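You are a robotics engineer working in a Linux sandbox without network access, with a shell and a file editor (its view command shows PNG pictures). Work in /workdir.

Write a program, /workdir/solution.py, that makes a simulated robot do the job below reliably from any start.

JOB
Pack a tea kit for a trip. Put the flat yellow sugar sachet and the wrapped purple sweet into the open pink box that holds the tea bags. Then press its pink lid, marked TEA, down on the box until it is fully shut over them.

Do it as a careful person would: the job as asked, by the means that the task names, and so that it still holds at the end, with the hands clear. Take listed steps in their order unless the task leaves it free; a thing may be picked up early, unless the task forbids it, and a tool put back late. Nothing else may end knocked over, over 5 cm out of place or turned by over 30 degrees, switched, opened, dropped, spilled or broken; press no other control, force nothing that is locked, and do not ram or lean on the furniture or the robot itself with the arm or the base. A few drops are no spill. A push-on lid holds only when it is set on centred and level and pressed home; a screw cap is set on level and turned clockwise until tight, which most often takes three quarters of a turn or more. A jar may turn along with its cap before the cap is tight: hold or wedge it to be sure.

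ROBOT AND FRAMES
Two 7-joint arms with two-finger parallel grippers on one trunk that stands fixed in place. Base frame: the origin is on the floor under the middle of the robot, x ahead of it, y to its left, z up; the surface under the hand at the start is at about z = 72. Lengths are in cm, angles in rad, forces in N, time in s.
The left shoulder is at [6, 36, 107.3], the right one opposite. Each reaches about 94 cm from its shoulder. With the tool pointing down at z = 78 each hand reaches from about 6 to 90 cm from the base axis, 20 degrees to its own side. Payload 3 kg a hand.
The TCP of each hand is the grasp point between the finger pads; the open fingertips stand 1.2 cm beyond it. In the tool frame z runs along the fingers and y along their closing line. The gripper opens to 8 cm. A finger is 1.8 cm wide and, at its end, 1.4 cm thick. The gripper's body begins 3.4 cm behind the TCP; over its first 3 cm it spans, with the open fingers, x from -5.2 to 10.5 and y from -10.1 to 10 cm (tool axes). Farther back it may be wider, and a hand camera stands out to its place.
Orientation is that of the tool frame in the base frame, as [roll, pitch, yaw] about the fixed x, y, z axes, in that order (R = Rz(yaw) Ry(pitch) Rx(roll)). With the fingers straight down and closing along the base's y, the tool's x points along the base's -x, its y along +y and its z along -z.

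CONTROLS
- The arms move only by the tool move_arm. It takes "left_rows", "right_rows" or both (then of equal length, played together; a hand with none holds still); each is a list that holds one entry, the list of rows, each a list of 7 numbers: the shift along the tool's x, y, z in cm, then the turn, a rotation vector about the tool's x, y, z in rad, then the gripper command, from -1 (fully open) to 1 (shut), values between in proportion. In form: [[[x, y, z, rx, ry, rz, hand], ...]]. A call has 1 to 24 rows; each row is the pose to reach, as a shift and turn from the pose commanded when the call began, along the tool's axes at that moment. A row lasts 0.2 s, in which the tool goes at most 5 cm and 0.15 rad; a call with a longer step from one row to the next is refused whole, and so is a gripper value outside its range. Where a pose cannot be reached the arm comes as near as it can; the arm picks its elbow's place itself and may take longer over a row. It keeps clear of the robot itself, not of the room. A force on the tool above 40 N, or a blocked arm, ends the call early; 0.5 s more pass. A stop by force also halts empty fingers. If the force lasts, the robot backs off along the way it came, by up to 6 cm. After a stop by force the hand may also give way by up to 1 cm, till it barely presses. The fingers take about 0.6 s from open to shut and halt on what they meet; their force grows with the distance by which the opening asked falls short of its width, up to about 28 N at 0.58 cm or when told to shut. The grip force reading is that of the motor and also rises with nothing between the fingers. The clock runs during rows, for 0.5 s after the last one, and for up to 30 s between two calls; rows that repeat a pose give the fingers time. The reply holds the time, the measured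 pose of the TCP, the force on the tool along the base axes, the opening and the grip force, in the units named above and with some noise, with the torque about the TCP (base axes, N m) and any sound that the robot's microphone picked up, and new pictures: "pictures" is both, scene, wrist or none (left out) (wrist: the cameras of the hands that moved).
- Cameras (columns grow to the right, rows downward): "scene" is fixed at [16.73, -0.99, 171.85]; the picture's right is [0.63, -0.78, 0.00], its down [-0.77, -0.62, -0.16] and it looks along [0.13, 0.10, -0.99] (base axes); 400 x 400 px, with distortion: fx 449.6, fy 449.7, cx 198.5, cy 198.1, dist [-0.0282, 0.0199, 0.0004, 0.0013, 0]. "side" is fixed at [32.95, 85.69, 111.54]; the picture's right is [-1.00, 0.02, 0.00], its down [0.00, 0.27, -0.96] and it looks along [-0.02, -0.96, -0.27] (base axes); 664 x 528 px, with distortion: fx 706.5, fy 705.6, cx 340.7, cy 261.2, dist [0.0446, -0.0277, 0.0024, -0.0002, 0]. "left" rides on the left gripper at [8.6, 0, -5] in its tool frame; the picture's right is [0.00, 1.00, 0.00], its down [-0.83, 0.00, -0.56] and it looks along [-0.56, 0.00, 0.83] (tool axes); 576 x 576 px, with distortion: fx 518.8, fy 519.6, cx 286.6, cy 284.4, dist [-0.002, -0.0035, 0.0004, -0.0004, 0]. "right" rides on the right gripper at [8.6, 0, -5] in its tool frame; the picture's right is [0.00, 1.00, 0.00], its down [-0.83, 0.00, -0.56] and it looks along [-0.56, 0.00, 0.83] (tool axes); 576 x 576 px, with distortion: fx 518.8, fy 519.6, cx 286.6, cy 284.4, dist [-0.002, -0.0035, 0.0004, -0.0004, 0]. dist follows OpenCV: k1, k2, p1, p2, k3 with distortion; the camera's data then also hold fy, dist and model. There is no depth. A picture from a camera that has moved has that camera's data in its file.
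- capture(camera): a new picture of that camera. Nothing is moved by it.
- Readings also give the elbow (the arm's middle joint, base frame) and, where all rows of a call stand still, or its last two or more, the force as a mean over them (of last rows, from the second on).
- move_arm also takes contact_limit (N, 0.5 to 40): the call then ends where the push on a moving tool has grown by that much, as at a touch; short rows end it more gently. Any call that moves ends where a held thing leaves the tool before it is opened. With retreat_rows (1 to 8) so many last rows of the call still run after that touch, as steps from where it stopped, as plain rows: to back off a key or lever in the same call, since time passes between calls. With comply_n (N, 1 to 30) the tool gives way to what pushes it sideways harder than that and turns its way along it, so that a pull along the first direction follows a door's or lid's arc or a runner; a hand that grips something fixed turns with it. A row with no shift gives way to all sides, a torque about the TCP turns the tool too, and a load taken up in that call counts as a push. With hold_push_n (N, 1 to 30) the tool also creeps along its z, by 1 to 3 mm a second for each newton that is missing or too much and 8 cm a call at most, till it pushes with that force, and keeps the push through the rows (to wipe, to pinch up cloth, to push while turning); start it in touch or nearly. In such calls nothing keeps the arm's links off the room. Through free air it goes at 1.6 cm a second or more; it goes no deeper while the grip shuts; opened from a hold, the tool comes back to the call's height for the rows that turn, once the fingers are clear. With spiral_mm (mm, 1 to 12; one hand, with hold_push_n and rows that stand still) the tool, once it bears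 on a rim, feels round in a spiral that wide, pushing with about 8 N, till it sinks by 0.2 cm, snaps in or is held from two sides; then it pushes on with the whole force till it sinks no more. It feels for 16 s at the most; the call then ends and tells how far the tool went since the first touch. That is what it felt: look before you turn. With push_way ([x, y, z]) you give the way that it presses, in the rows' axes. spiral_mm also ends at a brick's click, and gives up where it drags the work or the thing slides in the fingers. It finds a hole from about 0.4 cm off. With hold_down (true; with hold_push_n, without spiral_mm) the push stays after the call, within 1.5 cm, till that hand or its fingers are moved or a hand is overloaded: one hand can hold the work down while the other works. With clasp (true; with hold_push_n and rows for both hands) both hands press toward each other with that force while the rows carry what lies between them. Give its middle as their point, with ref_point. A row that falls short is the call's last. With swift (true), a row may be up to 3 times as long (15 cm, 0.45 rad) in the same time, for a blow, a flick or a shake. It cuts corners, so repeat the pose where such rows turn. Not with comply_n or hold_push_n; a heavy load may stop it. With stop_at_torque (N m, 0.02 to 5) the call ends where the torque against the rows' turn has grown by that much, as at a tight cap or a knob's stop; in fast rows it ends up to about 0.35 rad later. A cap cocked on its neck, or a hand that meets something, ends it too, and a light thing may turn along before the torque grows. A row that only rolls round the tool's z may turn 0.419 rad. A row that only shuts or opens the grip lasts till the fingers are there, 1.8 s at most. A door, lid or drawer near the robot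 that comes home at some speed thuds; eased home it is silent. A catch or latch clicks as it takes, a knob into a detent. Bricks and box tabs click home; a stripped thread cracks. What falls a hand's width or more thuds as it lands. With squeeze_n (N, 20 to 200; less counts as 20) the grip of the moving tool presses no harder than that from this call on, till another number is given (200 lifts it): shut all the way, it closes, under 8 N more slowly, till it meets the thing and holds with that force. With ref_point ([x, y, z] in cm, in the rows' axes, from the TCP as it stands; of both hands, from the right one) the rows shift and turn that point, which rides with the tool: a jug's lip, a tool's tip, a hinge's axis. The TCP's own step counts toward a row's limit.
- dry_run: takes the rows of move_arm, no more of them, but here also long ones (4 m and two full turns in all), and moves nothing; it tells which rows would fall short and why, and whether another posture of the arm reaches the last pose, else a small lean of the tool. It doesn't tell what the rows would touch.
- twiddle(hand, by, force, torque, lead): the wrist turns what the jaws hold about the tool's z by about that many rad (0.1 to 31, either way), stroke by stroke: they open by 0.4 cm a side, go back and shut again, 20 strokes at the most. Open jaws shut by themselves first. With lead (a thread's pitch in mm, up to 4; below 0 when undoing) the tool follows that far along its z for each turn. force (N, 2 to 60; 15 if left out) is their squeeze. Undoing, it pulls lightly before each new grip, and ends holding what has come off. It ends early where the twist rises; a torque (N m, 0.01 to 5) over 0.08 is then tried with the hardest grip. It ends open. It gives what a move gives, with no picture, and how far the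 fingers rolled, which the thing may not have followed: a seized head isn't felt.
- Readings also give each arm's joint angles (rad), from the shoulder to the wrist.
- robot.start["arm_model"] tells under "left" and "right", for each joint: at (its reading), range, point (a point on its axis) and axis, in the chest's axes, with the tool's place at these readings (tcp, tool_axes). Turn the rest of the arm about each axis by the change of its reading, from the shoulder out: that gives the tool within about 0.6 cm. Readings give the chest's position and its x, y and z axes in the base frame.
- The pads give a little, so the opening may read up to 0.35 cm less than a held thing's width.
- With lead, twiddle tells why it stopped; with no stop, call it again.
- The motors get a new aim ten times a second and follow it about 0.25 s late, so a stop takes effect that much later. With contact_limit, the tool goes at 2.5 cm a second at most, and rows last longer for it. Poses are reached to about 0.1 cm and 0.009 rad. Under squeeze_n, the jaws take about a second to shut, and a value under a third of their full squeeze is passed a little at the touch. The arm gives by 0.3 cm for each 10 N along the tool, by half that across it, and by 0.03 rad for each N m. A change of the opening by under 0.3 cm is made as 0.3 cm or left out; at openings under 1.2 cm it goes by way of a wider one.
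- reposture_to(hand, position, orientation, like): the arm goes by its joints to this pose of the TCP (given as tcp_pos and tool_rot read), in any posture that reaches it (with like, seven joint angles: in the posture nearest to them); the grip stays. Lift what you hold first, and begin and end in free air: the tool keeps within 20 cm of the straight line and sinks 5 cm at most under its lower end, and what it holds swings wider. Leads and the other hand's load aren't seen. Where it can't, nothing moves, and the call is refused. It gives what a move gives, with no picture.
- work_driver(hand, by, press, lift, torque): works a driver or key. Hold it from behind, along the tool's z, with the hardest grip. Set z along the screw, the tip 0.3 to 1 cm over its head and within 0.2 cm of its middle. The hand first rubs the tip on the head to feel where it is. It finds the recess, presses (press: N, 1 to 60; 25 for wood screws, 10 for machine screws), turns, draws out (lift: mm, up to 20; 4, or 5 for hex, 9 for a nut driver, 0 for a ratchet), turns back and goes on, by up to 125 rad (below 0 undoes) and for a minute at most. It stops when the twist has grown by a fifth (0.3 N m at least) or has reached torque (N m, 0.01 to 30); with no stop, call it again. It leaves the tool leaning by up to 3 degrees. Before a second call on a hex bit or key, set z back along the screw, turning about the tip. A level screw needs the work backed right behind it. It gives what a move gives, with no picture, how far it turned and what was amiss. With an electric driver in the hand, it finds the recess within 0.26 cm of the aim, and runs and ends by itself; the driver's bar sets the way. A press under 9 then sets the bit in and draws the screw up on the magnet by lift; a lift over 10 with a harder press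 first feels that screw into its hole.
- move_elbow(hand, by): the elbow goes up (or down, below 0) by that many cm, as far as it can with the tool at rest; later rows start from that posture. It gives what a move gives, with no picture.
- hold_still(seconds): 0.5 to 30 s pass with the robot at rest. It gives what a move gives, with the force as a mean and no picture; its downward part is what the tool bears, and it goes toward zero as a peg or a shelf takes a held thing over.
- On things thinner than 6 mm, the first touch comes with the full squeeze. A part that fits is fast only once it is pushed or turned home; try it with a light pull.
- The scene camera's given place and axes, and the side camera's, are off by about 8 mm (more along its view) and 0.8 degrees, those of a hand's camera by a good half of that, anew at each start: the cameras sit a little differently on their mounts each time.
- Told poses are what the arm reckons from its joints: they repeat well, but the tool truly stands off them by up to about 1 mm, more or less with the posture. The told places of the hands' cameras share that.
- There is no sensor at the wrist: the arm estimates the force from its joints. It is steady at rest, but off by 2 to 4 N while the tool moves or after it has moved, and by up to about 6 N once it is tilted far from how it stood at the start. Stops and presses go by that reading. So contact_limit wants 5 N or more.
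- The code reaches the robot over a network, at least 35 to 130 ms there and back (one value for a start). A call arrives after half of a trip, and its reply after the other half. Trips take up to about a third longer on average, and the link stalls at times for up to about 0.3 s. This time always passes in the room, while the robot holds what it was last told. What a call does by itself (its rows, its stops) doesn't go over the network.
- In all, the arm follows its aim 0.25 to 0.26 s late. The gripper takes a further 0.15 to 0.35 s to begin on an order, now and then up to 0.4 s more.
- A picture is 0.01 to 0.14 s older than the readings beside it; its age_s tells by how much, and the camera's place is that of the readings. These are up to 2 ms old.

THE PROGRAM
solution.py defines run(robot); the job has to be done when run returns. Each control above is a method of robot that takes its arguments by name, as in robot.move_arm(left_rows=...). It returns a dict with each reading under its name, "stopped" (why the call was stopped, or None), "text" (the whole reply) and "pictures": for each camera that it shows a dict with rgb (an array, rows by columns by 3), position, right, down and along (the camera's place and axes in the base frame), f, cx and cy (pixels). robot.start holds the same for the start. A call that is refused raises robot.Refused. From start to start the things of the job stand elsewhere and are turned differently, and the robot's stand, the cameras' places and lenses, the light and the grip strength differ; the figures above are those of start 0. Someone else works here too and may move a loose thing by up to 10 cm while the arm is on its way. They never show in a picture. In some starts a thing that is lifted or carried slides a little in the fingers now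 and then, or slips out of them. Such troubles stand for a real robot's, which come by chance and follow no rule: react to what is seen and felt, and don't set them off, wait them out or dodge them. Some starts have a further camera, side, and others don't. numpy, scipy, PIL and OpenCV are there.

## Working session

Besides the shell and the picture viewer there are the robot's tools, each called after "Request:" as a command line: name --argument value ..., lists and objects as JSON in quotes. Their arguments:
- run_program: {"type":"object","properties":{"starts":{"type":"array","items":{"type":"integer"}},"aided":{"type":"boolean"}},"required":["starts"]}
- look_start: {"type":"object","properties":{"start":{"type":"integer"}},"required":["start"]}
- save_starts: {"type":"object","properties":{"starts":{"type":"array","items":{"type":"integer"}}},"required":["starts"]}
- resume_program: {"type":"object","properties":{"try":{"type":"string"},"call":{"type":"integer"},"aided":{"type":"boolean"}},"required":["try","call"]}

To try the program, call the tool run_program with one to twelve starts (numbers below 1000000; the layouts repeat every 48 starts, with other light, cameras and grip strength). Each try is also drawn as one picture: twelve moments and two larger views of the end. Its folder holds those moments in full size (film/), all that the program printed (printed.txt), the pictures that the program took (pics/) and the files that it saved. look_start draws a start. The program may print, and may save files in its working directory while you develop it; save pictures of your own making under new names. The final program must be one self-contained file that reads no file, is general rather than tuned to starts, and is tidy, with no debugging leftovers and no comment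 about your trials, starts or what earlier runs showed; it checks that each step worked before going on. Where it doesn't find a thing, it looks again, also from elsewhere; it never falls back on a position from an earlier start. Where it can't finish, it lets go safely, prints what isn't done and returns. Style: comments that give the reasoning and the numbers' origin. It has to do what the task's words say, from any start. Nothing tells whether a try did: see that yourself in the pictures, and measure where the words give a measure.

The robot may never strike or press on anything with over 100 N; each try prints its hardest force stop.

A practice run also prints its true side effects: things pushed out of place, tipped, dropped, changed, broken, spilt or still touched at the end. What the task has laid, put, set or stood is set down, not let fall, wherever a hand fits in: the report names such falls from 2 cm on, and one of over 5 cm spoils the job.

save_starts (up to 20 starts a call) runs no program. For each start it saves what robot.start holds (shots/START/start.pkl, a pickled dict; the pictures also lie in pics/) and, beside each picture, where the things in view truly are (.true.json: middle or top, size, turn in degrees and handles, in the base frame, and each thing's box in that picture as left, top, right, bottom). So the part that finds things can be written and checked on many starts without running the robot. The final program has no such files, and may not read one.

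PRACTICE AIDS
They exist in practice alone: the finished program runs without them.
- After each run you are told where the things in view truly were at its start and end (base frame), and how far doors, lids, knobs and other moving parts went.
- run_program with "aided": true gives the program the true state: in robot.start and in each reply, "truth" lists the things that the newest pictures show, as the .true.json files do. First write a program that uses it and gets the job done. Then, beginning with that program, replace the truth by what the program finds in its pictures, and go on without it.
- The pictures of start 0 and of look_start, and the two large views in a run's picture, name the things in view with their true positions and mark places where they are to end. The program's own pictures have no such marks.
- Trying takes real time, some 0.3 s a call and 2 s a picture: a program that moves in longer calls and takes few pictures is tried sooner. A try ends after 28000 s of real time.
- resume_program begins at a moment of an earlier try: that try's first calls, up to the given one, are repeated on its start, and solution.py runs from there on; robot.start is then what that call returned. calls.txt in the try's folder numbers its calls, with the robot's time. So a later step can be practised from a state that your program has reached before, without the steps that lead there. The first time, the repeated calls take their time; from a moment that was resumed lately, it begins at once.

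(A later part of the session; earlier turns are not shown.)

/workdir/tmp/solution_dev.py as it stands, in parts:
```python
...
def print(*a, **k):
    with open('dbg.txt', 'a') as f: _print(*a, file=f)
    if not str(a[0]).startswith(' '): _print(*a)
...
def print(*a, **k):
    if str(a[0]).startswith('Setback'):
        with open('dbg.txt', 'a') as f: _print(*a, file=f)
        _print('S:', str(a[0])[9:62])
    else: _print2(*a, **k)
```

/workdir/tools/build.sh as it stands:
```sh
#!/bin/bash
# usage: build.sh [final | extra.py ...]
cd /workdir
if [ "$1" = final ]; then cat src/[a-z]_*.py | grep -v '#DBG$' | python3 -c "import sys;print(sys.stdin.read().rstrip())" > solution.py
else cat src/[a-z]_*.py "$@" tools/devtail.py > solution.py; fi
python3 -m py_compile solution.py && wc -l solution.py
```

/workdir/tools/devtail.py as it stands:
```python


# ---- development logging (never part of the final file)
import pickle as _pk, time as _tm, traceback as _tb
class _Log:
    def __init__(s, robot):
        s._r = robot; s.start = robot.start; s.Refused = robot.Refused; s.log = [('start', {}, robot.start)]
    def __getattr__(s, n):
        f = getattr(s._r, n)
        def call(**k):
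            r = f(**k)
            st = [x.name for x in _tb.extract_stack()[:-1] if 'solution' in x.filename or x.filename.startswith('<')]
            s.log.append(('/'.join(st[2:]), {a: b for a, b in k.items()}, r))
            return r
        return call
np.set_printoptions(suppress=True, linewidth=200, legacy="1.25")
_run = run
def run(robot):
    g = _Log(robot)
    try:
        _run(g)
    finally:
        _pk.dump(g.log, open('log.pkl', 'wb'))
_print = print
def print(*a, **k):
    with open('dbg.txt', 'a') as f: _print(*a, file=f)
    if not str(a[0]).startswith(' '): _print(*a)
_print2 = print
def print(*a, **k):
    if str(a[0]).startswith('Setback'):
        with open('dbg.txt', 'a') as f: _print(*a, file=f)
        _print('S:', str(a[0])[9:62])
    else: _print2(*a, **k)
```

Request:
run_program --starts '[32,33,34,35,36,37,38,39,40,41]' --aided false

```text
start 32: the program ran to its end; ended at 250 s after 144 calls; force stops 0; side effects: none; picture: runs/042_start32/film.png
truly, at the start (base frame, cm): yellow sugar sachet middle [35.0, -5.0, 72.3]; pink tea box top [34.1, 22.7, 72.3], turned 159.0 degrees; wrapped sweet middle [36.3, -13.5, 72.5], turned 48.0 degrees; pink tea box middle [34.1, 22.7, 74.3], turned 159.0 degrees; gold-banded cup middle [49.2, 32.8, 75.5], turned 165.0 degrees; pink tea box lid middle [34.0, 34.0, 72.5], turned -90.0 degrees; tea bag middle [34.1, 22.7, 74.4]; tea bag middle [34.1, 22.7, 73.6]; pink sugar box lid middle [56.5, 0.0, 76.5], turned 28.0 degrees; tea bag middle [34.1, 22.7, 72.8]; gold-banded cup middle [51.6, 22.6, 75.5], turned 175.0 degrees; pink sugar box middle [56.5, 0.0, 74.3], turned 28.0 degrees; black napkin holder middle [67.5, 16.5, 75.7], turned -140.0 degrees; water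 bottle middle [65.0, -26.0, 82.6], turned -90.0 degrees; sponge middle [52.0, -23.0, 73.6]; small paper scrap middle [65.4, 47.7, 72.1], its own corners [[64.9, 48.8, 72.1], [64.9, 46.6, 72.1], [65.9, 46.6, 72.1], [65.9, 48.8, 72.0]], 100% lying open
truly, at the end (base frame, cm): yellow sugar sachet middle [34.2, 22.5, 75.1]; pink tea box top [34.2, 22.6, 72.3], turned 159.0 degrees; wrapped sweet middle [35.5, 20.9, 75.4], turned 36.0 degrees; pink tea box middle [34.2, 22.6, 74.3], turned 159.0 degrees; teaspoon middle [55.0, -41.0, 72.7], turned 3.0 degrees; gold-banded cup middle [49.2, 32.8, 75.5], turned 165.0 degrees; small paper scrap middle [65.4, 47.7, 72.1], its own corners [[64.9, 48.8, 72.1], [64.9, 46.6, 72.1], [65.9, 46.6, 72.1], [65.9, 48.8, 72.0]], 100% lying open; teaspoon middle [54.0, -36.0, 72.7], turned -1.0 degrees
Done: the sachet and the sweet are in the tea box and its lid is shut.

start 33: the program ran to its end; ended at 275 s after 157 calls; force stops 0; side effects: none; picture: runs/042_start33/film.png
truly, at the start (base frame, cm): yellow sugar sachet middle [40.0, -10.0, 72.3]; pink tea box top [45.0, 3.5, 72.3], turned 175.0 degrees; wrapped sweet middle [23.6, -13.1, 72.5], turned -82.0 degrees; pink tea box middle [45.0, 3.5, 74.3], turned 175.0 degrees; lid middle [70.0, -31.0, 93.0], turned -90.0 degrees; water bottle middle [70.0, -31.0, 82.6], turned -90.0 degrees; gold-banded cup middle [54.2, 27.8, 75.5], turned 165.0 degrees; sponge middle [57.0, -28.0, 73.6]; pink tea box lid middle [39.0, 29.0, 72.5], turned -90.0 degrees; gold-banded cup middle [56.6, 17.6, 75.5], turned 175.0 degrees; pink sugar box lid middle [61.5, -5.0, 76.5], turned 28.0 degrees; pink sugar box middle [61.5, -5.0, 74.3], turned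 28.0 degrees; teaspoon middle [59.0, -41.0, 72.7], turned -1.0 degrees; black kettle base plug middle [87.3, -38.0, 80.5], turned -90.0 degrees; teaspoon middle [60.0, -46.0, 72.7], turned 3.0 degrees; black kettle base cord middle [82.4, -29.6, 72.9]
truly, at the end (base frame, cm): yellow sugar sachet middle [45.0, 3.5, 75.0]; pink tea box top [45.0, 3.5, 72.3], turned 175.0 degrees; wrapped sweet middle [46.6, 2.3, 75.4], turned -126.0 degrees; pink tea box middle [45.0, 3.5, 74.3], turned 175.0 degrees; teaspoon middle [60.0, -46.0, 72.7], turned 3.0 degrees; teaspoon middle [59.0, -41.0, 72.7], turned -1.0 degrees; lid middle [70.0, -31.0, 93.0], turned -90.0 degrees; gold-banded cup middle [54.2, 27.8, 75.5], turned 165.0 degrees
truly, parts that move: kettle base contact slides from 0 (shut) to 4 (open) mm: -0 at the start, -0 to -0 on the way, -0 at the end
Done: the sachet and the sweet are in the tea box and its lid is shut.

start 34: the program ran to its end; ended at 244 s after 139 calls; force stops 0; side effects: none; picture: runs/042_start34/film.png
truly, at the start (base frame, cm): yellow sugar sachet middle [45.0, -15.0, 72.3]; pink tea box top [39.0, 11.2, 72.3], turned 162.0 degrees; wrapped sweet middle [28.9, -11.0, 72.5], turned -83.0 degrees; pink tea box middle [39.0, 11.2, 74.3], turned 162.0 degrees; gold-banded cup middle [59.2, 22.9, 75.5], turned 165.0 degrees; pink tea box lid middle [44.0, 24.0, 72.5], turned -90.0 degrees; small paper scrap middle [75.4, 37.7, 72.1], its own corners [[74.9, 38.8, 72.1], [74.9, 36.6, 72.1], [75.9, 36.6, 72.1], [75.9, 38.8, 72.0]], 100% lying open; pink sugar box lid middle [66.5, -10.0, 76.5], turned 28.0 degrees; gold-banded cup middle [61.6, 12.6, 75.5], turned 175.0 degrees; pink sugar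 box middle [66.5, -10.0, 74.3], turned 28.0 degrees; tea bag middle [39.0, 11.2, 74.4]; tea bag middle [39.0, 11.2, 73.6]; tea bag middle [39.0, 11.2, 72.8]; sponge middle [62.0, -33.0, 73.6]; water bottle middle [75.0, -36.0, 82.6], turned -90.0 degrees
truly, at the end (base frame, cm): yellow sugar sachet middle [39.0, 11.2, 75.1]; pink tea box top [39.0, 11.2, 72.3], turned 162.0 degrees; wrapped sweet middle [40.5, 9.6, 75.3], turned -131.0 degrees; pink tea box middle [39.0, 11.2, 74.3], turned 162.0 degrees; teaspoon middle [65.0, -51.0, 72.7], turned 3.0 degrees; teaspoon middle [64.0, -46.0, 72.7], turned -1.0 degrees; sponge middle [62.0, -33.0, 73.6]
Done: the sachet and the sweet are in the tea box and its lid is shut.

start 35: the program ran to its end; ended at 461 s after 238 calls; force stops 0; side effects: none; picture: runs/042_start35/film.png
truly, at the start (base frame, cm): yellow sugar sachet middle [45.0, -10.0, 72.3]; pink tea box top [42.6, 7.9, 72.3], turned -170.0 degrees; wrapped sweet middle [52.5, 18.4, 72.5], turned 153.0 degrees; pink tea box middle [42.6, 7.9, 74.3], turned -170.0 degrees; pink tea box lid middle [44.0, 29.0, 72.5], turned -90.0 degrees; gold-banded cup middle [59.2, 27.9, 75.5], turned 165.0 degrees; gold-banded cup middle [61.6, 17.6, 75.5], turned 175.0 degrees; tea bag middle [42.6, 7.9, 74.4]; tea bag middle [42.6, 7.9, 73.6]; pink sugar box lid middle [66.5, -5.0, 76.5], turned 28.0 degrees; tea bag middle [42.6, 7.9, 72.8]; pink sugar box middle [66.5, -5.0, 74.3], turned 28.0 degrees; sponge middle [62.0, -28.0, 73.6]; small paper scrap middle [75.4, 42.7, 72.1], its own corners [[74.9, 43.8, 72.1], [74.9, 41.6, 72.1], [75.9, 41.6, 72.1], [75.9, 43.8, 72.0]], 100% lying open; water bottle middle [75.0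, -31.0, 82.6], turned -90.0 degrees
truly, at the end (base frame, cm): yellow sugar sachet middle [42.5, 7.9, 75.2]; pink tea box top [42.6, 7.9, 72.3], turned -170.0 degrees; wrapped sweet middle [58.1, 19.4, 72.5], turned -18.0 degrees; pink tea box middle [42.6, 7.9, 74.3], turned -170.0 degrees; teaspoon middle [65.0, -46.0, 72.7], turned 3.0 degrees; pink tea box lid middle [44.0, 29.0, 72.5], turned -90.0 degrees; teaspoon middle [64.0, -41.0, 72.7], turned -1.0 degrees
truly, parts that move: kettle base contact slides from 0 (shut) to 4 (open) mm: -0 at the start, -0 to -0 on the way, -0 at the end
Setback: the sweet is not in the fingers.
Setback: the left arm was stopped: stopped in row 9 (left hand): the force on the tool changed by as much as was asked; the commanded pose now lies on the row's line, as far along as the tool got.
Setback: the left arm was stopped: stopped in row 9 (left hand): the force on the tool changed by as much as was asked; the commanded pose now lies on the row's line, as far along as the tool got.
Setback: the left arm was stopped: stopped in row 3 (left hand): the force on the tool changed by as much as was asked; the commanded pose now lies on the row's line, as far along as the tool got.
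Setback: the left arm was stopped: stopped in row 3 (left hand): the force on the tool changed by as much as was asked; the commanded pose now lies on the row's line, as far along as the tool got.
Setback: the left arm was stopped: stopped in row 3 (left hand): the force on the tool changed by as much as was asked; the commanded pose now lies on the row's line, as far along as the tool got.
Setback: the left arm was stopped: stopped in row 3 (left hand): the force on the tool changed by as much as was asked; the commanded pose now lies on the row's line, as far along as the tool got.
Setback: the left arm was stopped: stopped in row 3 (left hand): the force on the tool changed by as much as was asked; the commanded pose now lies on the row's line, as far along as the tool got.
Setback: the left arm was stopped: stopped in row 3 (left hand): the force on the tool changed by as much as was asked; the commanded pose now lies on the row's line, as far along as the tool got.
Setback: the left arm was stopped: stopped in row 3 (left hand): the force on the tool changed by as much as was asked; the commanded pose now lies on the row's line, as far along as the tool got.
Setback: the left arm was stopped: stopped in row 3 (left hand): the force on the tool changed by as much as was asked; the commanded pose now lies on the row's line, as far along as the tool got.
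Setback: the left arm was stopped: stopped in row 3 (left hand): the force on the tool changed by as much as was asked; the commanded pose now lies on the row's line, as far along as the tool got.
Not done: the sweet is not known to be packed; the tea box is not shut.

start 36: the program ran to its end; ended at 233 s after 135 calls; force stops 0; side effects: none; picture: runs/042_start36/film.png
truly, at the start (base frame, cm): yellow sugar sachet middle [40.0, -15.0, 72.3]; pink tea box top [46.8, 0.3, 72.3], turned 170.0 degrees; wrapped sweet middle [43.0, 9.1, 72.5], turned -76.0 degrees; pink tea box middle [46.8, 0.3, 74.3], turned 170.0 degrees; lid middle [70.0, -36.0, 93.0], turned -90.0 degrees; gold-banded cup middle [54.2, 22.8, 75.5], turned 165.0 degrees; pink sugar box lid middle [61.5, -10.0, 76.5], turned 28.0 degrees; small paper scrap middle [70.4, 37.7, 72.1], its own corners [[69.9, 38.8, 72.1], [69.9, 36.6, 72.1], [70.9, 36.6, 72.1], [70.9, 38.8, 72.0]], 100% lying open; water bottle middle [70.0, -36.0, 82.6], turned -90.0 degrees; sponge middle [57.0, -33.0, 73.6]; pink sugar box middle [61.5, -10.0, 74.3], turned 28.0 degrees; gold-banded cup middle [56.6, 12.6, 75.5], turned 175.0 degrees; pink tea box lid middle [39.0, 24.0, 72.5], turned -90.0 degrees; tea bag middle [46.8, 0.3, 74.4]; teaspoon middle [59.0, -46.0, 72.7], turned -1.0 degrees; black napkin holder middle [72.5, 6.5, 75.7], turned -140.0 degrees
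truly, at the end (base frame, cm): yellow sugar sachet middle [46.8, 0.3, 75.0]; pink tea box top [46.8, 0.3, 72.3], turned 170.0 degrees; wrapped sweet middle [48.2, -1.0, 75.4], turned -129.0 degrees; pink tea box middle [46.8, 0.3, 74.3], turned 170.0 degrees; teaspoon middle [60.0, -51.0, 72.7], turned 3.0 degrees; teaspoon middle [59.0, -46.0, 72.7], turned -1.0 degrees; sponge middle [57.0, -33.0, 73.6]
truly, parts that move: kettle base contact slides from 0 (shut) to 4 (open) mm: -0 at the start, -0 to -0 on the way, -0 at the end
Done: the sachet and the sweet are in the tea box and its lid is shut.

start 37: the program ran to its end; ended at 230 s after 136 calls; force stops 0; side effects: none; picture: runs/042_start37/film.png
truly, at the start (base frame, cm): yellow sugar sachet middle [40.0, -5.0, 72.3]; pink tea box top [28.0, 0.1, 72.3], turned 176.0 degrees; wrapped sweet middle [49.5, -4.7, 72.5], turned -72.0 degrees; pink tea box middle [28.0, 0.1, 74.3], turned 176.0 degrees; lid middle [70.0, -26.0, 93.0], turned -90.0 degrees; gold-banded cup middle [56.6, 22.6, 75.5], turned 175.0 degrees; gold-banded cup middle [54.2, 32.8, 75.5], turned 165.0 degrees; sponge middle [57.0, -23.0, 73.6]; water bottle middle [70.0, -26.0, 82.6], turned -90.0 degrees; pink tea box lid middle [39.0, 34.0, 72.5], turned -90.0 degrees; pink sugar box lid middle [61.5, 0.0, 76.5], turned 28.0 degrees; black napkin holder middle [72.5, 16.5, 75.7], turned -140.0 degrees; pink sugar box middle [61.5, 0.0, 74.3], turned 28.0 degrees; teaspoon middle [59.0, -36.0, 72.7], turned -1.0 degrees; teaspoon middle [60.0, -41.0, 72.7], turned 3.0 degrees; tea bag middle [28.0, 0.1, 74.4]
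truly, at the end (base frame, cm): yellow sugar sachet middle [28.0, 0.4, 75.1]; pink tea box top [28.1, 0.3, 72.3], turned 177.0 degrees; wrapped sweet middle [26.2, 1.5, 75.3], turned -124.0 degrees; pink tea box middle [28.1, 0.3, 74.3], turned 177.0 degrees; gold-banded cup middle [54.2, 32.8, 75.5], turned 165.0 degrees; teaspoon middle [60.0, -41.0, 72.7], turned 3.0 degrees; teaspoon middle [59.0, -36.0, 72.7], turned -1.0 degrees; small paper scrap middle [70.4, 47.7, 72.1], its own corners [[69.9, 48.8, 72.1], [69.9, 46.6, 72.1], [70.9, 46.6, 72.1], [70.9, 48.8, 72.0]], 100% lying open
truly, parts that move: kettle base contact slides from 0 (shut) to 4 (open) mm: -0 at the start, -0 to -0 on the way, -0 at the end
Done: the sachet and the sweet are in the tea box and its lid is shut.

start 38: the program ran to its end; ended at 740 s after 431 calls; force stops 0; side effects: none; picture: runs/042_start38/film.png
truly, at the start (base frame, cm): yellow sugar sachet middle [40.0, -15.0, 72.3]; pink tea box top [27.2, 14.9, 72.3], turned -137.0 degrees; wrapped sweet middle [29.9, -27.1, 72.5], turned -24.0 degrees; pink tea box middle [27.2, 14.9, 74.3], turned -137.0 degrees; lid middle [70.0, -36.0, 93.0], turned -90.0 degrees; gold-banded cup middle [54.2, 22.9, 75.5], turned 165.0 degrees; pink sugar box lid middle [61.5, -10.0, 76.5], turned 28.0 degrees; gold-banded cup middle [56.6, 12.6, 75.5], turned 175.0 degrees; pink sugar box middle [61.5, -10.0, 74.3], turned 28.0 degrees; water bottle middle [70.0, -36.0, 82.6], turned -90.0 degrees; small paper scrap middle [70.4, 37.7, 72.1], its own corners [[69.9, 38.8, 72.1], [69.9, 36.6, 72.1], [70.9, 36.6, 72.1], [70.9, 38.8, 72.0]], 100% lying open; pink tea box lid middle [39.0, 24.0, 72.5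], turned -90.0 degrees; kettle base contact middle [81.5, -13.0, 74.6], slid to -0.0 (shut 0.0, open 0.4); sponge middle [57.0, -33.0, 73.6]; black kettle base middle [81.5, -13.0, 73.2], turned -90.0 degrees; black napkin holder middle [72.5, 6.5, 75.7], turned -140.0 degrees
truly, at the end (base frame, cm): yellow sugar sachet middle [27.2, 14.9, 75.0]; pink tea box top [27.2, 14.9, 72.3], turned -137.0 degrees; wrapped sweet middle [29.6, -27.4, 72.5], turned -20.0 degrees; pink tea box middle [27.2, 14.9, 74.3], turned -137.0 degrees; teaspoon middle [60.0, -51.0, 72.7], turned 3.0 degrees; teaspoon middle [59.0, -46.0, 72.7], turned -1.0 degrees; lid middle [70.0, -36.0, 93.0], turned -90.0 degrees; sponge middle [57.0, -33.0, 73.6]; water bottle middle [70.0, -36.0, 82.6], turned -90.0 degrees; clear zip bag middle [68.1, 80.5, 72.9]
truly, parts that move: kettle base contact slides from 0 (shut) to 4 (open) mm: -0 at the start, -0 to -0 on the way, -0 at the end
Setback: the sweet has to be laid down and taken anew.
Setback: the sweet has to be laid down and taken anew.
Setback: the sweet has to be laid down and taken anew.
Setback: the sweet has to be laid down and taken anew.
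Setback: the sweet has to be laid down and taken anew.
Setback: the sweet has to be laid down and taken anew.
Setback: the sweet has to be laid down and taken anew.
Setback: the sweet has to be laid down and taken anew.
Setback: the sweet has to be laid down and taken anew.
Setback: the sweet has to be laid down and taken anew.
Setback: the sweet has to be laid down and taken anew.
Setback: the sweet has to be laid down and taken anew.
Not done: the sweet is not known to be packed; the tea box is not shut.

start 39: the program ran to its end; ended at 246 s after 140 calls; force stops 0; side effects: none; picture: runs/042_start39/film.png
truly, at the start (base frame, cm): yellow sugar sachet middle [45.0, -15.0, 72.3]; pink tea box top [36.8, 8.8, 72.3], turned 3.0 degrees; wrapped sweet middle [47.1, -3.2, 72.5], turned 87.0 degrees; pink tea box middle [36.8, 8.8, 74.3], turned 3.0 degrees; pink tea box lid middle [44.0, 24.0, 72.5], turned -90.0 degrees; pink sugar box lid middle [66.5, -10.0, 76.5], turned 28.0 degrees; gold-banded cup middle [59.2, 22.8, 75.5], turned 165.0 degrees; tea bag middle [36.8, 8.8, 74.4]; tea bag middle [36.8, 8.8, 73.6]; pink sugar box middle [66.5, -10.0, 74.3], turned 28.0 degrees; gold-banded cup middle [61.6, 12.6, 75.5], turned 175.0 degrees; sponge middle [62.0, -33.0, 73.6]; water bottle middle [75.0, -36.0, 82.6], turned -90.0 degrees
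truly, at the end (base frame, cm): yellow sugar sachet middle [36.8, 8.8, 75.0]; pink tea box top [36.8, 8.8, 72.3], turned 3.0 degrees; wrapped sweet middle [34.8, 9.8, 75.3], turned 64.0 degrees; pink tea box middle [36.8, 8.8, 74.3], turned 3.0 degrees; teaspoon middle [65.0, -51.0, 72.7], turned 3.0 degrees; teaspoon middle [64.0, -46.0, 72.7], turned -1.0 degrees; sponge middle [62.0, -33.0, 73.6]
truly, parts that move: kettle base contact slides from 0 (shut) to 4 (open) mm: -0 at the start, -0 to -0 on the way, -0 at the end
Done: the sachet and the sweet are in the tea box and its lid is shut.

start 40: the program ran to its end; ended at 245 s after 137 calls; force stops 0; side effects: none; picture: runs/042_start40/film.png
truly, at the start (base frame, cm): yellow sugar sachet middle [40.0, -5.0, 72.3]; pink tea box top [44.0, 13.9, 72.3], turned 165.0 degrees; wrapped sweet middle [32.4, 8.3, 72.5], turned -54.0 degrees; pink tea box middle [44.0, 13.9, 74.3], turned 165.0 degrees; gold-banded cup middle [54.2, 32.9, 75.5], turned 165.0 degrees; pink tea box lid middle [39.0, 34.0, 72.5], turned -90.0 degrees; gold-banded cup middle [56.6, 22.6, 75.5], turned 175.0 degrees; pink sugar box lid middle [61.5, 0.0, 76.5], turned 28.0 degrees; tea bag middle [44.0, 13.9, 74.4]; tea bag middle [44.0, 13.9, 73.6]; tea bag middle [44.0, 13.9, 72.8]; pink sugar box middle [61.5, 0.0, 74.3], turned 28.0 degrees; small paper scrap middle [70.4, 47.7, 72.1], its own corners [[69.9, 48.8, 72.1], [69.9, 46.6, 72.1], [70.9, 46.6, 72.1], [70.9, 48.8, 72.0]], 100% lying open; sponge middle [57.0, -23.0, 73.6]; water bottle middle [70.0, -26.0, 82.6], turned -90.0 degrees
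truly, at the end (base frame, cm): yellow sugar sachet middle [44.1, 14.1, 75.0]; pink tea box top [44.1, 14.2, 72.3], turned 165.0 degrees; wrapped sweet middle [45.5, 12.7, 75.3], turned -138.0 degrees; pink tea box middle [44.1, 14.2, 74.3], turned 165.0 degrees; gold-banded cup middle [54.2, 32.9, 75.5], turned 165.0 degrees
truly, parts that move: kettle base contact slides from 0 (shut) to 4 (open) mm: -0 at the start, -0 to -0 on the way, -0 at the end
Done: the sachet and the sweet are in the tea box and its lid is shut.

start 41: the program ran to its end; ended at 252 s after 150 calls; force stops 0; side effects: none; picture: runs/042_start41/film.png
truly, at the start (base frame, cm): yellow sugar sachet middle [45.0, -15.0, 72.3]; pink tea box top [54.4, 1.9, 72.3], turned 78.0 degrees; wrapped sweet middle [39.4, 6.5, 72.5], turned 76.0 degrees; pink tea box middle [54.4, 1.9, 74.3], turned 78.0 degrees; pink sugar box lid middle [66.5, -10.0, 76.5], turned 28.0 degrees; pink sugar box middle [66.5, -10.0, 74.3], turned 28.0 degrees; gold-banded cup middle [59.2, 22.8, 75.5], turned 165.0 degrees; pink tea box lid middle [44.0, 24.0, 72.5], turned -90.0 degrees; water bottle middle [75.0, -36.0, 82.6], turned -90.0 degrees; sponge middle [62.0, -33.0, 73.6]; tea bag middle [54.4, 1.9, 74.4]; tea bag middle [54.4, 1.9, 73.6]; gold-banded cup middle [61.6, 12.6, 75.5], turned 175.0 degrees; kettle base contact middle [86.5, -13.0, 74.6], slid to -0.0 (shut 0.0, open 0.4); black kettle base middle [86.5, -13.0, 73.2], turned -90.0 degrees; black napkin holder middle [77.5, 6.5, 75.7], turned -140.0 degrees
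truly, at the end (base frame, cm): yellow sugar sachet middle [54.2, 2.0, 75.3]; pink tea box top [54.0, 1.9, 72.3], turned 79.0 degrees; wrapped sweet middle [52.5, 0.3, 75.2], turned 158.0 degrees; pink tea box middle [54.0, 1.9, 74.3], turned 79.0 degrees; teaspoon middle [65.0, -51.0, 72.7], turned 3.0 degrees; teaspoon middle [64.0, -46.0, 72.7], turned -1.0 degrees; sponge middle [62.0, -33.0, 73.6]
truly, parts that move: kettle base contact slides from 0 (shut) to 4 (open) mm: -0 at the start, -0 to -0 on the way, -0 at the end
Done: the sachet and the sweet are in the tea box and its lid is shut.
```

View /workdir/runs/042_start35/film.png

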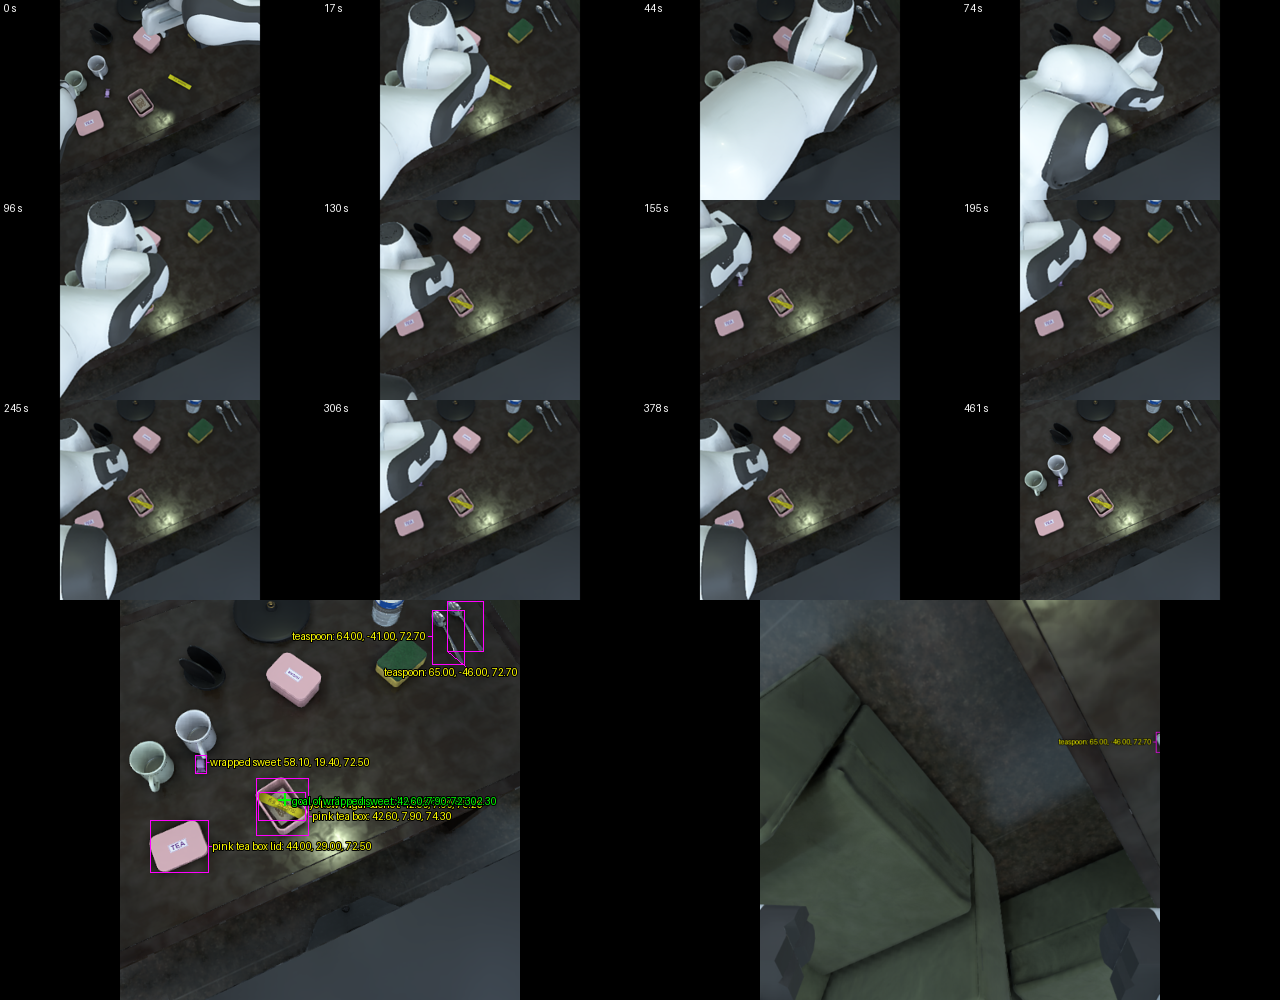

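```bash
cd /workdir; tools/build.sh /dev/null
```

```text
1293 solution.py
```

Request:
run_program --starts '[35,38]' --aided true

```text
start 35: the program ran to its end; ended at 339 s after 202 calls; force stops 0; side effects: none; picture: runs/043_start35/film.png
truly, at the start (base frame, cm): yellow sugar sachet middle [45.0, -10.0, 72.3]; pink tea box top [42.6, 7.9, 72.3], turned -170.0 degrees; wrapped sweet middle [52.5, 18.4, 72.5], turned 153.0 degrees; pink tea box middle [42.6, 7.9, 74.3], turned -170.0 degrees; pink tea box lid middle [44.0, 29.0, 72.5], turned -90.0 degrees; gold-banded cup middle [59.2, 27.9, 75.5], turned 165.0 degrees; gold-banded cup middle [61.6, 17.6, 75.5], turned 175.0 degrees; tea bag middle [42.6, 7.9, 74.4]; tea bag middle [42.6, 7.9, 73.6]; pink sugar box lid middle [66.5, -5.0, 76.5], turned 28.0 degrees; tea bag middle [42.6, 7.9, 72.8]; pink sugar box middle [66.5, -5.0, 74.3], turned 28.0 degrees; sponge middle [62.0, -28.0, 73.6]; small paper scrap middle [75.4, 42.7, 72.1], its own corners [[74.9, 43.8, 72.1], [74.9, 41.6, 72.1], [75.9, 41.6, 72.1], [75.9, 43.8, 72.0]], 100% lying open; water bottle middle [75.0, -31.0, 82.6], turned -90.0 degrees
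truly, at the end (base frame, cm): yellow sugar sachet middle [42.6, 8.0, 75.3]; pink tea box top [42.6, 8.0, 72.3], turned -170.0 degrees; wrapped sweet middle [40.4, 8.8, 75.2], turned 79.0 degrees; pink tea box middle [42.6, 8.0, 74.3], turned -170.0 degrees; teaspoon middle [65.0, -46.0, 72.7], turned 3.0 degrees; teaspoon middle [64.0, -41.0, 72.7], turned -1.0 degrees
truly, parts that move: kettle base contact slides from 0 (shut) to 4 (open) mm: -0 at the start, -0 to -0 on the way, -0 at the end
S: the sweet has to be laid down and taken anew.
Done: the sachet and the sweet are in the tea box and its lid is shut.

start 38: the program ran to its end; ended at 747 s after 442 calls; force stops 0; side effects: none; picture: runs/043_start38/film.png
truly, at the start (base frame, cm): yellow sugar sachet middle [40.0, -15.0, 72.3]; pink tea box top [27.2, 14.9, 72.3], turned -137.0 degrees; wrapped sweet middle [29.9, -27.1, 72.5], turned -24.0 degrees; pink tea box middle [27.2, 14.9, 74.3], turned -137.0 degrees; lid middle [70.0, -36.0, 93.0], turned -90.0 degrees; gold-banded cup middle [54.2, 22.9, 75.5], turned 165.0 degrees; pink sugar box lid middle [61.5, -10.0, 76.5], turned 28.0 degrees; gold-banded cup middle [56.6, 12.6, 75.5], turned 175.0 degrees; pink sugar box middle [61.5, -10.0, 74.3], turned 28.0 degrees; water bottle middle [70.0, -36.0, 82.6], turned -90.0 degrees; small paper scrap middle [70.4, 37.7, 72.1], its own corners [[69.9, 38.8, 72.1], [69.9, 36.6, 72.1], [70.9, 36.6, 72.1], [70.9, 38.8, 72.0]], 100% lying open; pink tea box lid middle [39.0, 24.0, 72.5], turned -90.0 degrees; kettle base contact middle [81.5, -13.0, 74.6], slid to -0.0 (shut 0.0, open 0.4); sponge middle [57.0, -33.0, 73.6]; black kettle base middle [81.5, -13.0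, 73.2], turned -90.0 degrees; black napkin holder middle [72.5, 6.5, 75.7], turned -140.0 degrees
truly, at the end (base frame, cm): yellow sugar sachet middle [27.2, 15.0, 75.1]; pink tea box top [27.2, 14.9, 72.3], turned -137.0 degrees; wrapped sweet middle [30.0, -27.9, 72.5], turned -19.0 degrees; pink tea box middle [27.2, 14.9, 74.3], turned -137.0 degrees; teaspoon middle [60.0, -51.0, 72.7], turned 3.0 degrees; teaspoon middle [59.0, -46.0, 72.7], turned -1.0 degrees; lid middle [70.0, -36.0, 93.0], turned -90.0 degrees; sponge middle [57.0, -33.0, 73.6]; water bottle middle [70.0, -36.0, 82.6], turned -90.0 degrees; clear zip bag middle [68.1, 80.5, 72.9]
truly, parts that move: kettle base contact slides from 0 (shut) to 4 (open) mm: -0 at the start, -0 to -0 on the way, -0 at the end
S: the sweet has to be laid down and taken anew.
S: the sweet has to be laid down and taken anew.
S: the sweet has to be laid down and taken anew.
S: the sweet has to be laid down and taken anew.
S: the sweet has to be laid down and taken anew.
S: the sweet has to be laid down and taken anew.
S: the sweet has to be laid down and taken anew.
S: the sweet has to be laid down and taken anew.
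S: the sweet has to be laid down and taken anew.
S: the sweet has to be laid down and taken anew.
S: the sweet has to be laid down and taken anew.
S: the sweet has to be laid down and taken anew.
Not done: the sweet is not known to be packed; the tea box is not shut.
```

```bash
cd /workdir/runs; sed -n '/survey sweet/,$p' 043_start35/dbg.txt | cut -c1-140 | head -48; echo; sed -n '/survey sweet/,$p' 043_start38/dbg.txt | cut -c1-140 | head -40
```

```text
  survey sweet (array([52.46, 18.39, 72.2 ]), -27.3) 0
  grasp [ 0.   -2.24] 0.12
  again sweet [-0.01   0.029  0.012]
  again sweet [0.01  0.002 0.003]
  grip 1.84 19.8 [52.51 18.4  73.73]
   held sweet 0.53 [-0.99  0.96] 0.974 0.39
   held sweet 0.53 [-0.98  0.96] 0.982 0.4
   tip [ 0.53 -0.01 -1.13]
Setback: the sweet has to be laid down and taken anew.
   held sweet 0.53 [-0.96  0.96] 0.988 0.4
   tip [ 0.53 -0.   -1.13]
  aside [47.7 17.6] -1.01
  carry 3.7
   held sweet 0.5 [-0.99  0.96] 0.975 0.39
   tip [ 0.53 -0.01 -1.1 ]
  look tea box left [42.57  7.9 ] (array([42.55,  7.92, 72.  ]), 10.1)
   inside sachet [11.57 12.72 12.65 12.39] [0. 0. 0. 0.]
   inside sweet [0. 0. 0. 0.] [0. 0. 0. 0.]
  look sweet left [47.65 17.49] (array([47.83, 17.2 , 72.  ]), 146.0)
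  survey sweet (array([47.78, 17.21, 72.2 ]), 146.0) 0
  box beside [ 0.03  0.01  0.02 -0.   -0.    0.  ] 1.0
  grasp [0. 0.] 0.39
  again sweet [-0.018  0.001  0.003]
  again sweet [ 0.036 -0.003 -0.001]
  grip 1.54 19.9 [47.8  17.18 73.38]
   held sweet 1.98 [-1.    1.02] 0.94 1.0
   held sweet 1.98 [-1.    1.03] 0.935 1.0
   tip [ 1.98  0.01 -0.82]
  carry 9.6
   held sweet 2.08 [-0.97  1.  ] 0.964 0.99
   tip [ 1.98  0.02 -0.91]
   box [-0.015 -0.002  0.019 -0.001 -0.001 -0.   ] 0.83
   held sweet 1.97 [-0.99  1.01] 0.953 1.0
   tip [ 1.98  0.01 -0.91]
   box [ 0.01  -0.004  0.012 -0.001 -0.    -0.001] 0.83
  down [40.94  8.23 76.93] [-0.2  0.2  1. ]
   held sweet 1.96 [-0.96  0.88] 1.03 1.0
   tip [ 1.98 -0.04 -0.89]
   box [ 0.014  0.015 -0.04  -0.     0.     0.005] 0.9
  look tea box left [42.59  7.94] (array([42.57,  7.96, 72.  ]), 10.2)
   inside sachet [11.54 12.01 12.16 12.38] [0. 0. 0. 0.]
   inside sweet [3.35 4.83 5.5  4.23] [0. 0. 0. 0.]
  look lid left [42.26 30.55] (array([43.99, 28.89, 72.  ]), 90.0)
  survey lid (array([43.99, 28.89, 72.  ]), 90.0) 4
  grasp [0. 0.] 0.39
  again lid [ 0.084  0.007 -0.002]
  again lid [-0.026  0.025 -0.   ]
  grip 7.34 19.8 [43.88 28.96 73.37]

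  survey sweet (array([ 29.89, -27.13,  72.  ]), -24.1) 0
  grasp [0. 0.] 0.37
  again sweet [0.052 0.006 0.001]
  again sweet [-0.062 -0.026  0.01 ]
  grip 1.54 17.5 [ 29.86 -27.14  73.34]
   held sweet 1.89 [-1.02  0.94] 0.969 0.97
   held sweet 1.9 [-1.01  0.95] 0.965 0.95
   tip [ 1.89 -0.03 -0.75]
Setback: the sweet has to be laid down and taken anew.
   held sweet 1.89 [-1.02  0.95] 0.962 0.97
   tip [ 1.89 -0.04 -0.75]
  aside [ 29.9 -27.1] 1.92
  carry 15.3
   held sweet 1.89 [-1.03  0.95] 0.96 0.91
   tip [ 1.89 -0.04 -0.76]
  look sweet left [ 29.86 -27.12] (array([ 29.88, -27.05,  72.  ]), -22.9)
  survey sweet (array([ 29.83, -27.04,  72.  ]), -22.4) 0
  grasp [0. 0.] 0.37
  again sweet [ 0.016 -0.023  0.001]
  again sweet [-0.029  0.033 -0.004]
  grip 1.54 17.8 [ 29.83 -27.08  73.39]
   held sweet 1.83 [-1.04  0.94] 0.959 0.96
   held sweet 1.83 [-1.04  0.94] 0.959 0.96
   tip [ 1.83 -0.05 -0.79]
Setback: the sweet has to be laid down and taken anew.
   held sweet 1.83 [-1.03  0.94] 0.963 0.96
   tip [ 1.83 -0.04 -0.79]
  aside [ 29.8 -27. ] 1.92
  carry 13.7
   held sweet 1.82 [-1.05  0.94] 0.956 0.88
   tip [ 1.83 -0.05 -0.78]
  look sweet left [ 29.81 -27.09] (array([ 29.81, -27.09,  72.  ]), -21.6)
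  survey sweet (array([ 29.75, -27.07,  72.  ]), -21.4) 0
  grasp [0. 0.] 0.37
  again sweet [ 0.003  0.013 -0.002]
  again sweet [-0.035 -0.015 -0.003]
  grip 1.54 18.3 [ 29.84 -27.08  73.41]
   held sweet 1.76 [-1.02  0.93] 0.973 0.98
   held sweet 1.77 [-1.02  0.95] 0.967 0.96
   tip [ 1.76 -0.04 -0.82]
```

```bash
cd /workdir; python3 - <<'E'
import glob,re
for f in sorted(glob.glob('runs/0[1-4]*/dbg.txt')):
    L=open(f).read().split('\n')
    for i,l in enumerate(L):
        if l.startswith('  survey sweet'):
            for j in range(i+1,min(i+3,len(L))):
                m=re.match(r'  grasp \[\s*(\S+)\s+(\S+)\s*\] (\S+)',L[j])
                if m:
                    t=float(m[2]); t=(t+1.5708)%3.1416-1.5708
                    if abs(t)>0.3:
                        nxt=[x.strip()[:52] for x in L[j+1:j+8] if x.strip().startswith(('grip','held','Setback','push'))][:3]
                        print(f.split('/')[1],round(t,2),m[3],' | '.join(nxt))
E
ls runs/042_start35/pics/*.png | sed -n 25,45p | xargs -n1 basename | tr '\n' ' '
```

```text
017_start8 -0.9 0.17 grip 2.44 18.2 [ 53.41 -18.55  73.99] | Setback: the sweet had to be moved to a better place
021_start18 -0.5 0.27 Setback: something is in the way beside the sweet.
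021_start18 -0.9 0.17 grip 3.92 16.2 [50.96 14.7  73.34] | held sweet 1.9 [-0.36  1.46] 1.045 0.82 | held sweet 1.89 [-0.43  1.47] 1.002 0.91
022_start18 -0.9 0.17 grip 3.92 15.8 [50.96 14.67 73.32] | held sweet 1.89 [-0.39  1.33] 1.105 0.83 | held sweet 1.85 [-0.49  1.48] 0.963 0.91
022_start30 -0.5 0.27 grip 1.5 19.6 [ 27.34 -12.35  73.78] | held sweet 1.98 [-1.04  0.98] 0.94 1.0 | held sweet 2.0 [-0.98  0.96] 0.98 1.0
022_start56 -0.9 0.17 grip 1.83 17.5 [ 53.35 -18.61  73.76] | held sweet 0.64 [-0.9  0.8] 1.115 0.51 | Setback: the sweet had to be moved to a better place
023_start104 -0.9 0.17 grip 3.91 17.7 [ 53.32 -18.64  73.71] | held sweet 1.79 [-0.31  1.5 ] 1.05 0.8 | held sweet 1.8 [-0.28  1.48] 1.077 0.81
023_start66 -0.9 0.17 grip 3.9 18.2 [50.88 14.71 73.37] | held sweet 1.86 [-0.37  1.46] 1.037 0.83 | held sweet 1.83 [-0.46  1.48] 0.982 0.9
024_start11 0.9 0.15 Setback: the sweet is no longer where it was.
024_start66 0.9 -0.18 Setback: the sweet is no longer where it was.
024_start66 -0.9 0.17 grip 3.9 18.5 [50.94 14.76 73.4 ] | held sweet 1.79 [-0.43  1.5 ] 0.988 0.81 | held sweet 1.74 [-0.53  1.49] 0.939 0.87
025_start11 0.9 0.15 Setback: the sweet is no longer where it was.
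028_start66 0.9 -0.33 Setback: the sweet is no longer where it was.
028_start66 -0.9 0.17 grip 3.92 17.9 [50.91 14.73 73.37] | held sweet 1.86 [-0.4   1.47] 1.013 0.82 | held sweet 1.88 [-0.37  1.45] 1.04 0.83
030_start152 -0.9 0.17 grip 1.56 17.7 [ 53.37 -18.61  73.83] | held sweet 1.53 [-1.22  1.06] 0.832 0.97 | held sweet 1.53 [-1.23  1.06] 0.828 0.97
035_start162 -0.9 0.17 grip 3.93 18.4 [50.95 14.75 73.43] | held sweet 1.85 [-0.31  1.51] 1.042 0.8 | held sweet 1.85 [-0.39  1.5 ] 1.003 0.84
041_start200 -0.9 0.17 grip 3.9 19.6 [ 53.36 -18.52  73.72] | held sweet 1.85 [-0.31  1.51] 1.043 0.83 | held sweet 1.85 [-0.33  1.51] 1.034 0.84
041_start202 0.5 0.25 grip 1.56 21.7 [53.26  9.83 73.44] | held sweet 2.25 [-0.94  1.09] 0.936 1.0 | held sweet 2.25 [-0.95  1.09] 0.929 1.0
041_start210 -0.9 0.17 grip 3.92 17.7 [51.01 14.72 73.44] | held sweet 1.85 [-0.32  1.5 ] 1.042 0.76 | held sweet 1.86 [-0.36  1.5 ] 1.02 0.83
043_start35 0.9 0.12 grip 1.84 19.8 [52.51 18.4  73.73] | held sweet 0.53 [-0.99  0.96] 0.974 0.39 | held sweet 0.53 [-0.98  0.96] 0.982 0.4
078_left.png 081_left.png 083_left.png 086_left.png 088_left.png 091_left.png 093_left.png 097_left.png 099_left.png 104_left.png 112_left.png 114_left.png 117_left.png 119_left.png 122_left.png 124_left.png 127_left.png 132_left.png 135_left.png 137_left.png 139_left.png 
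```

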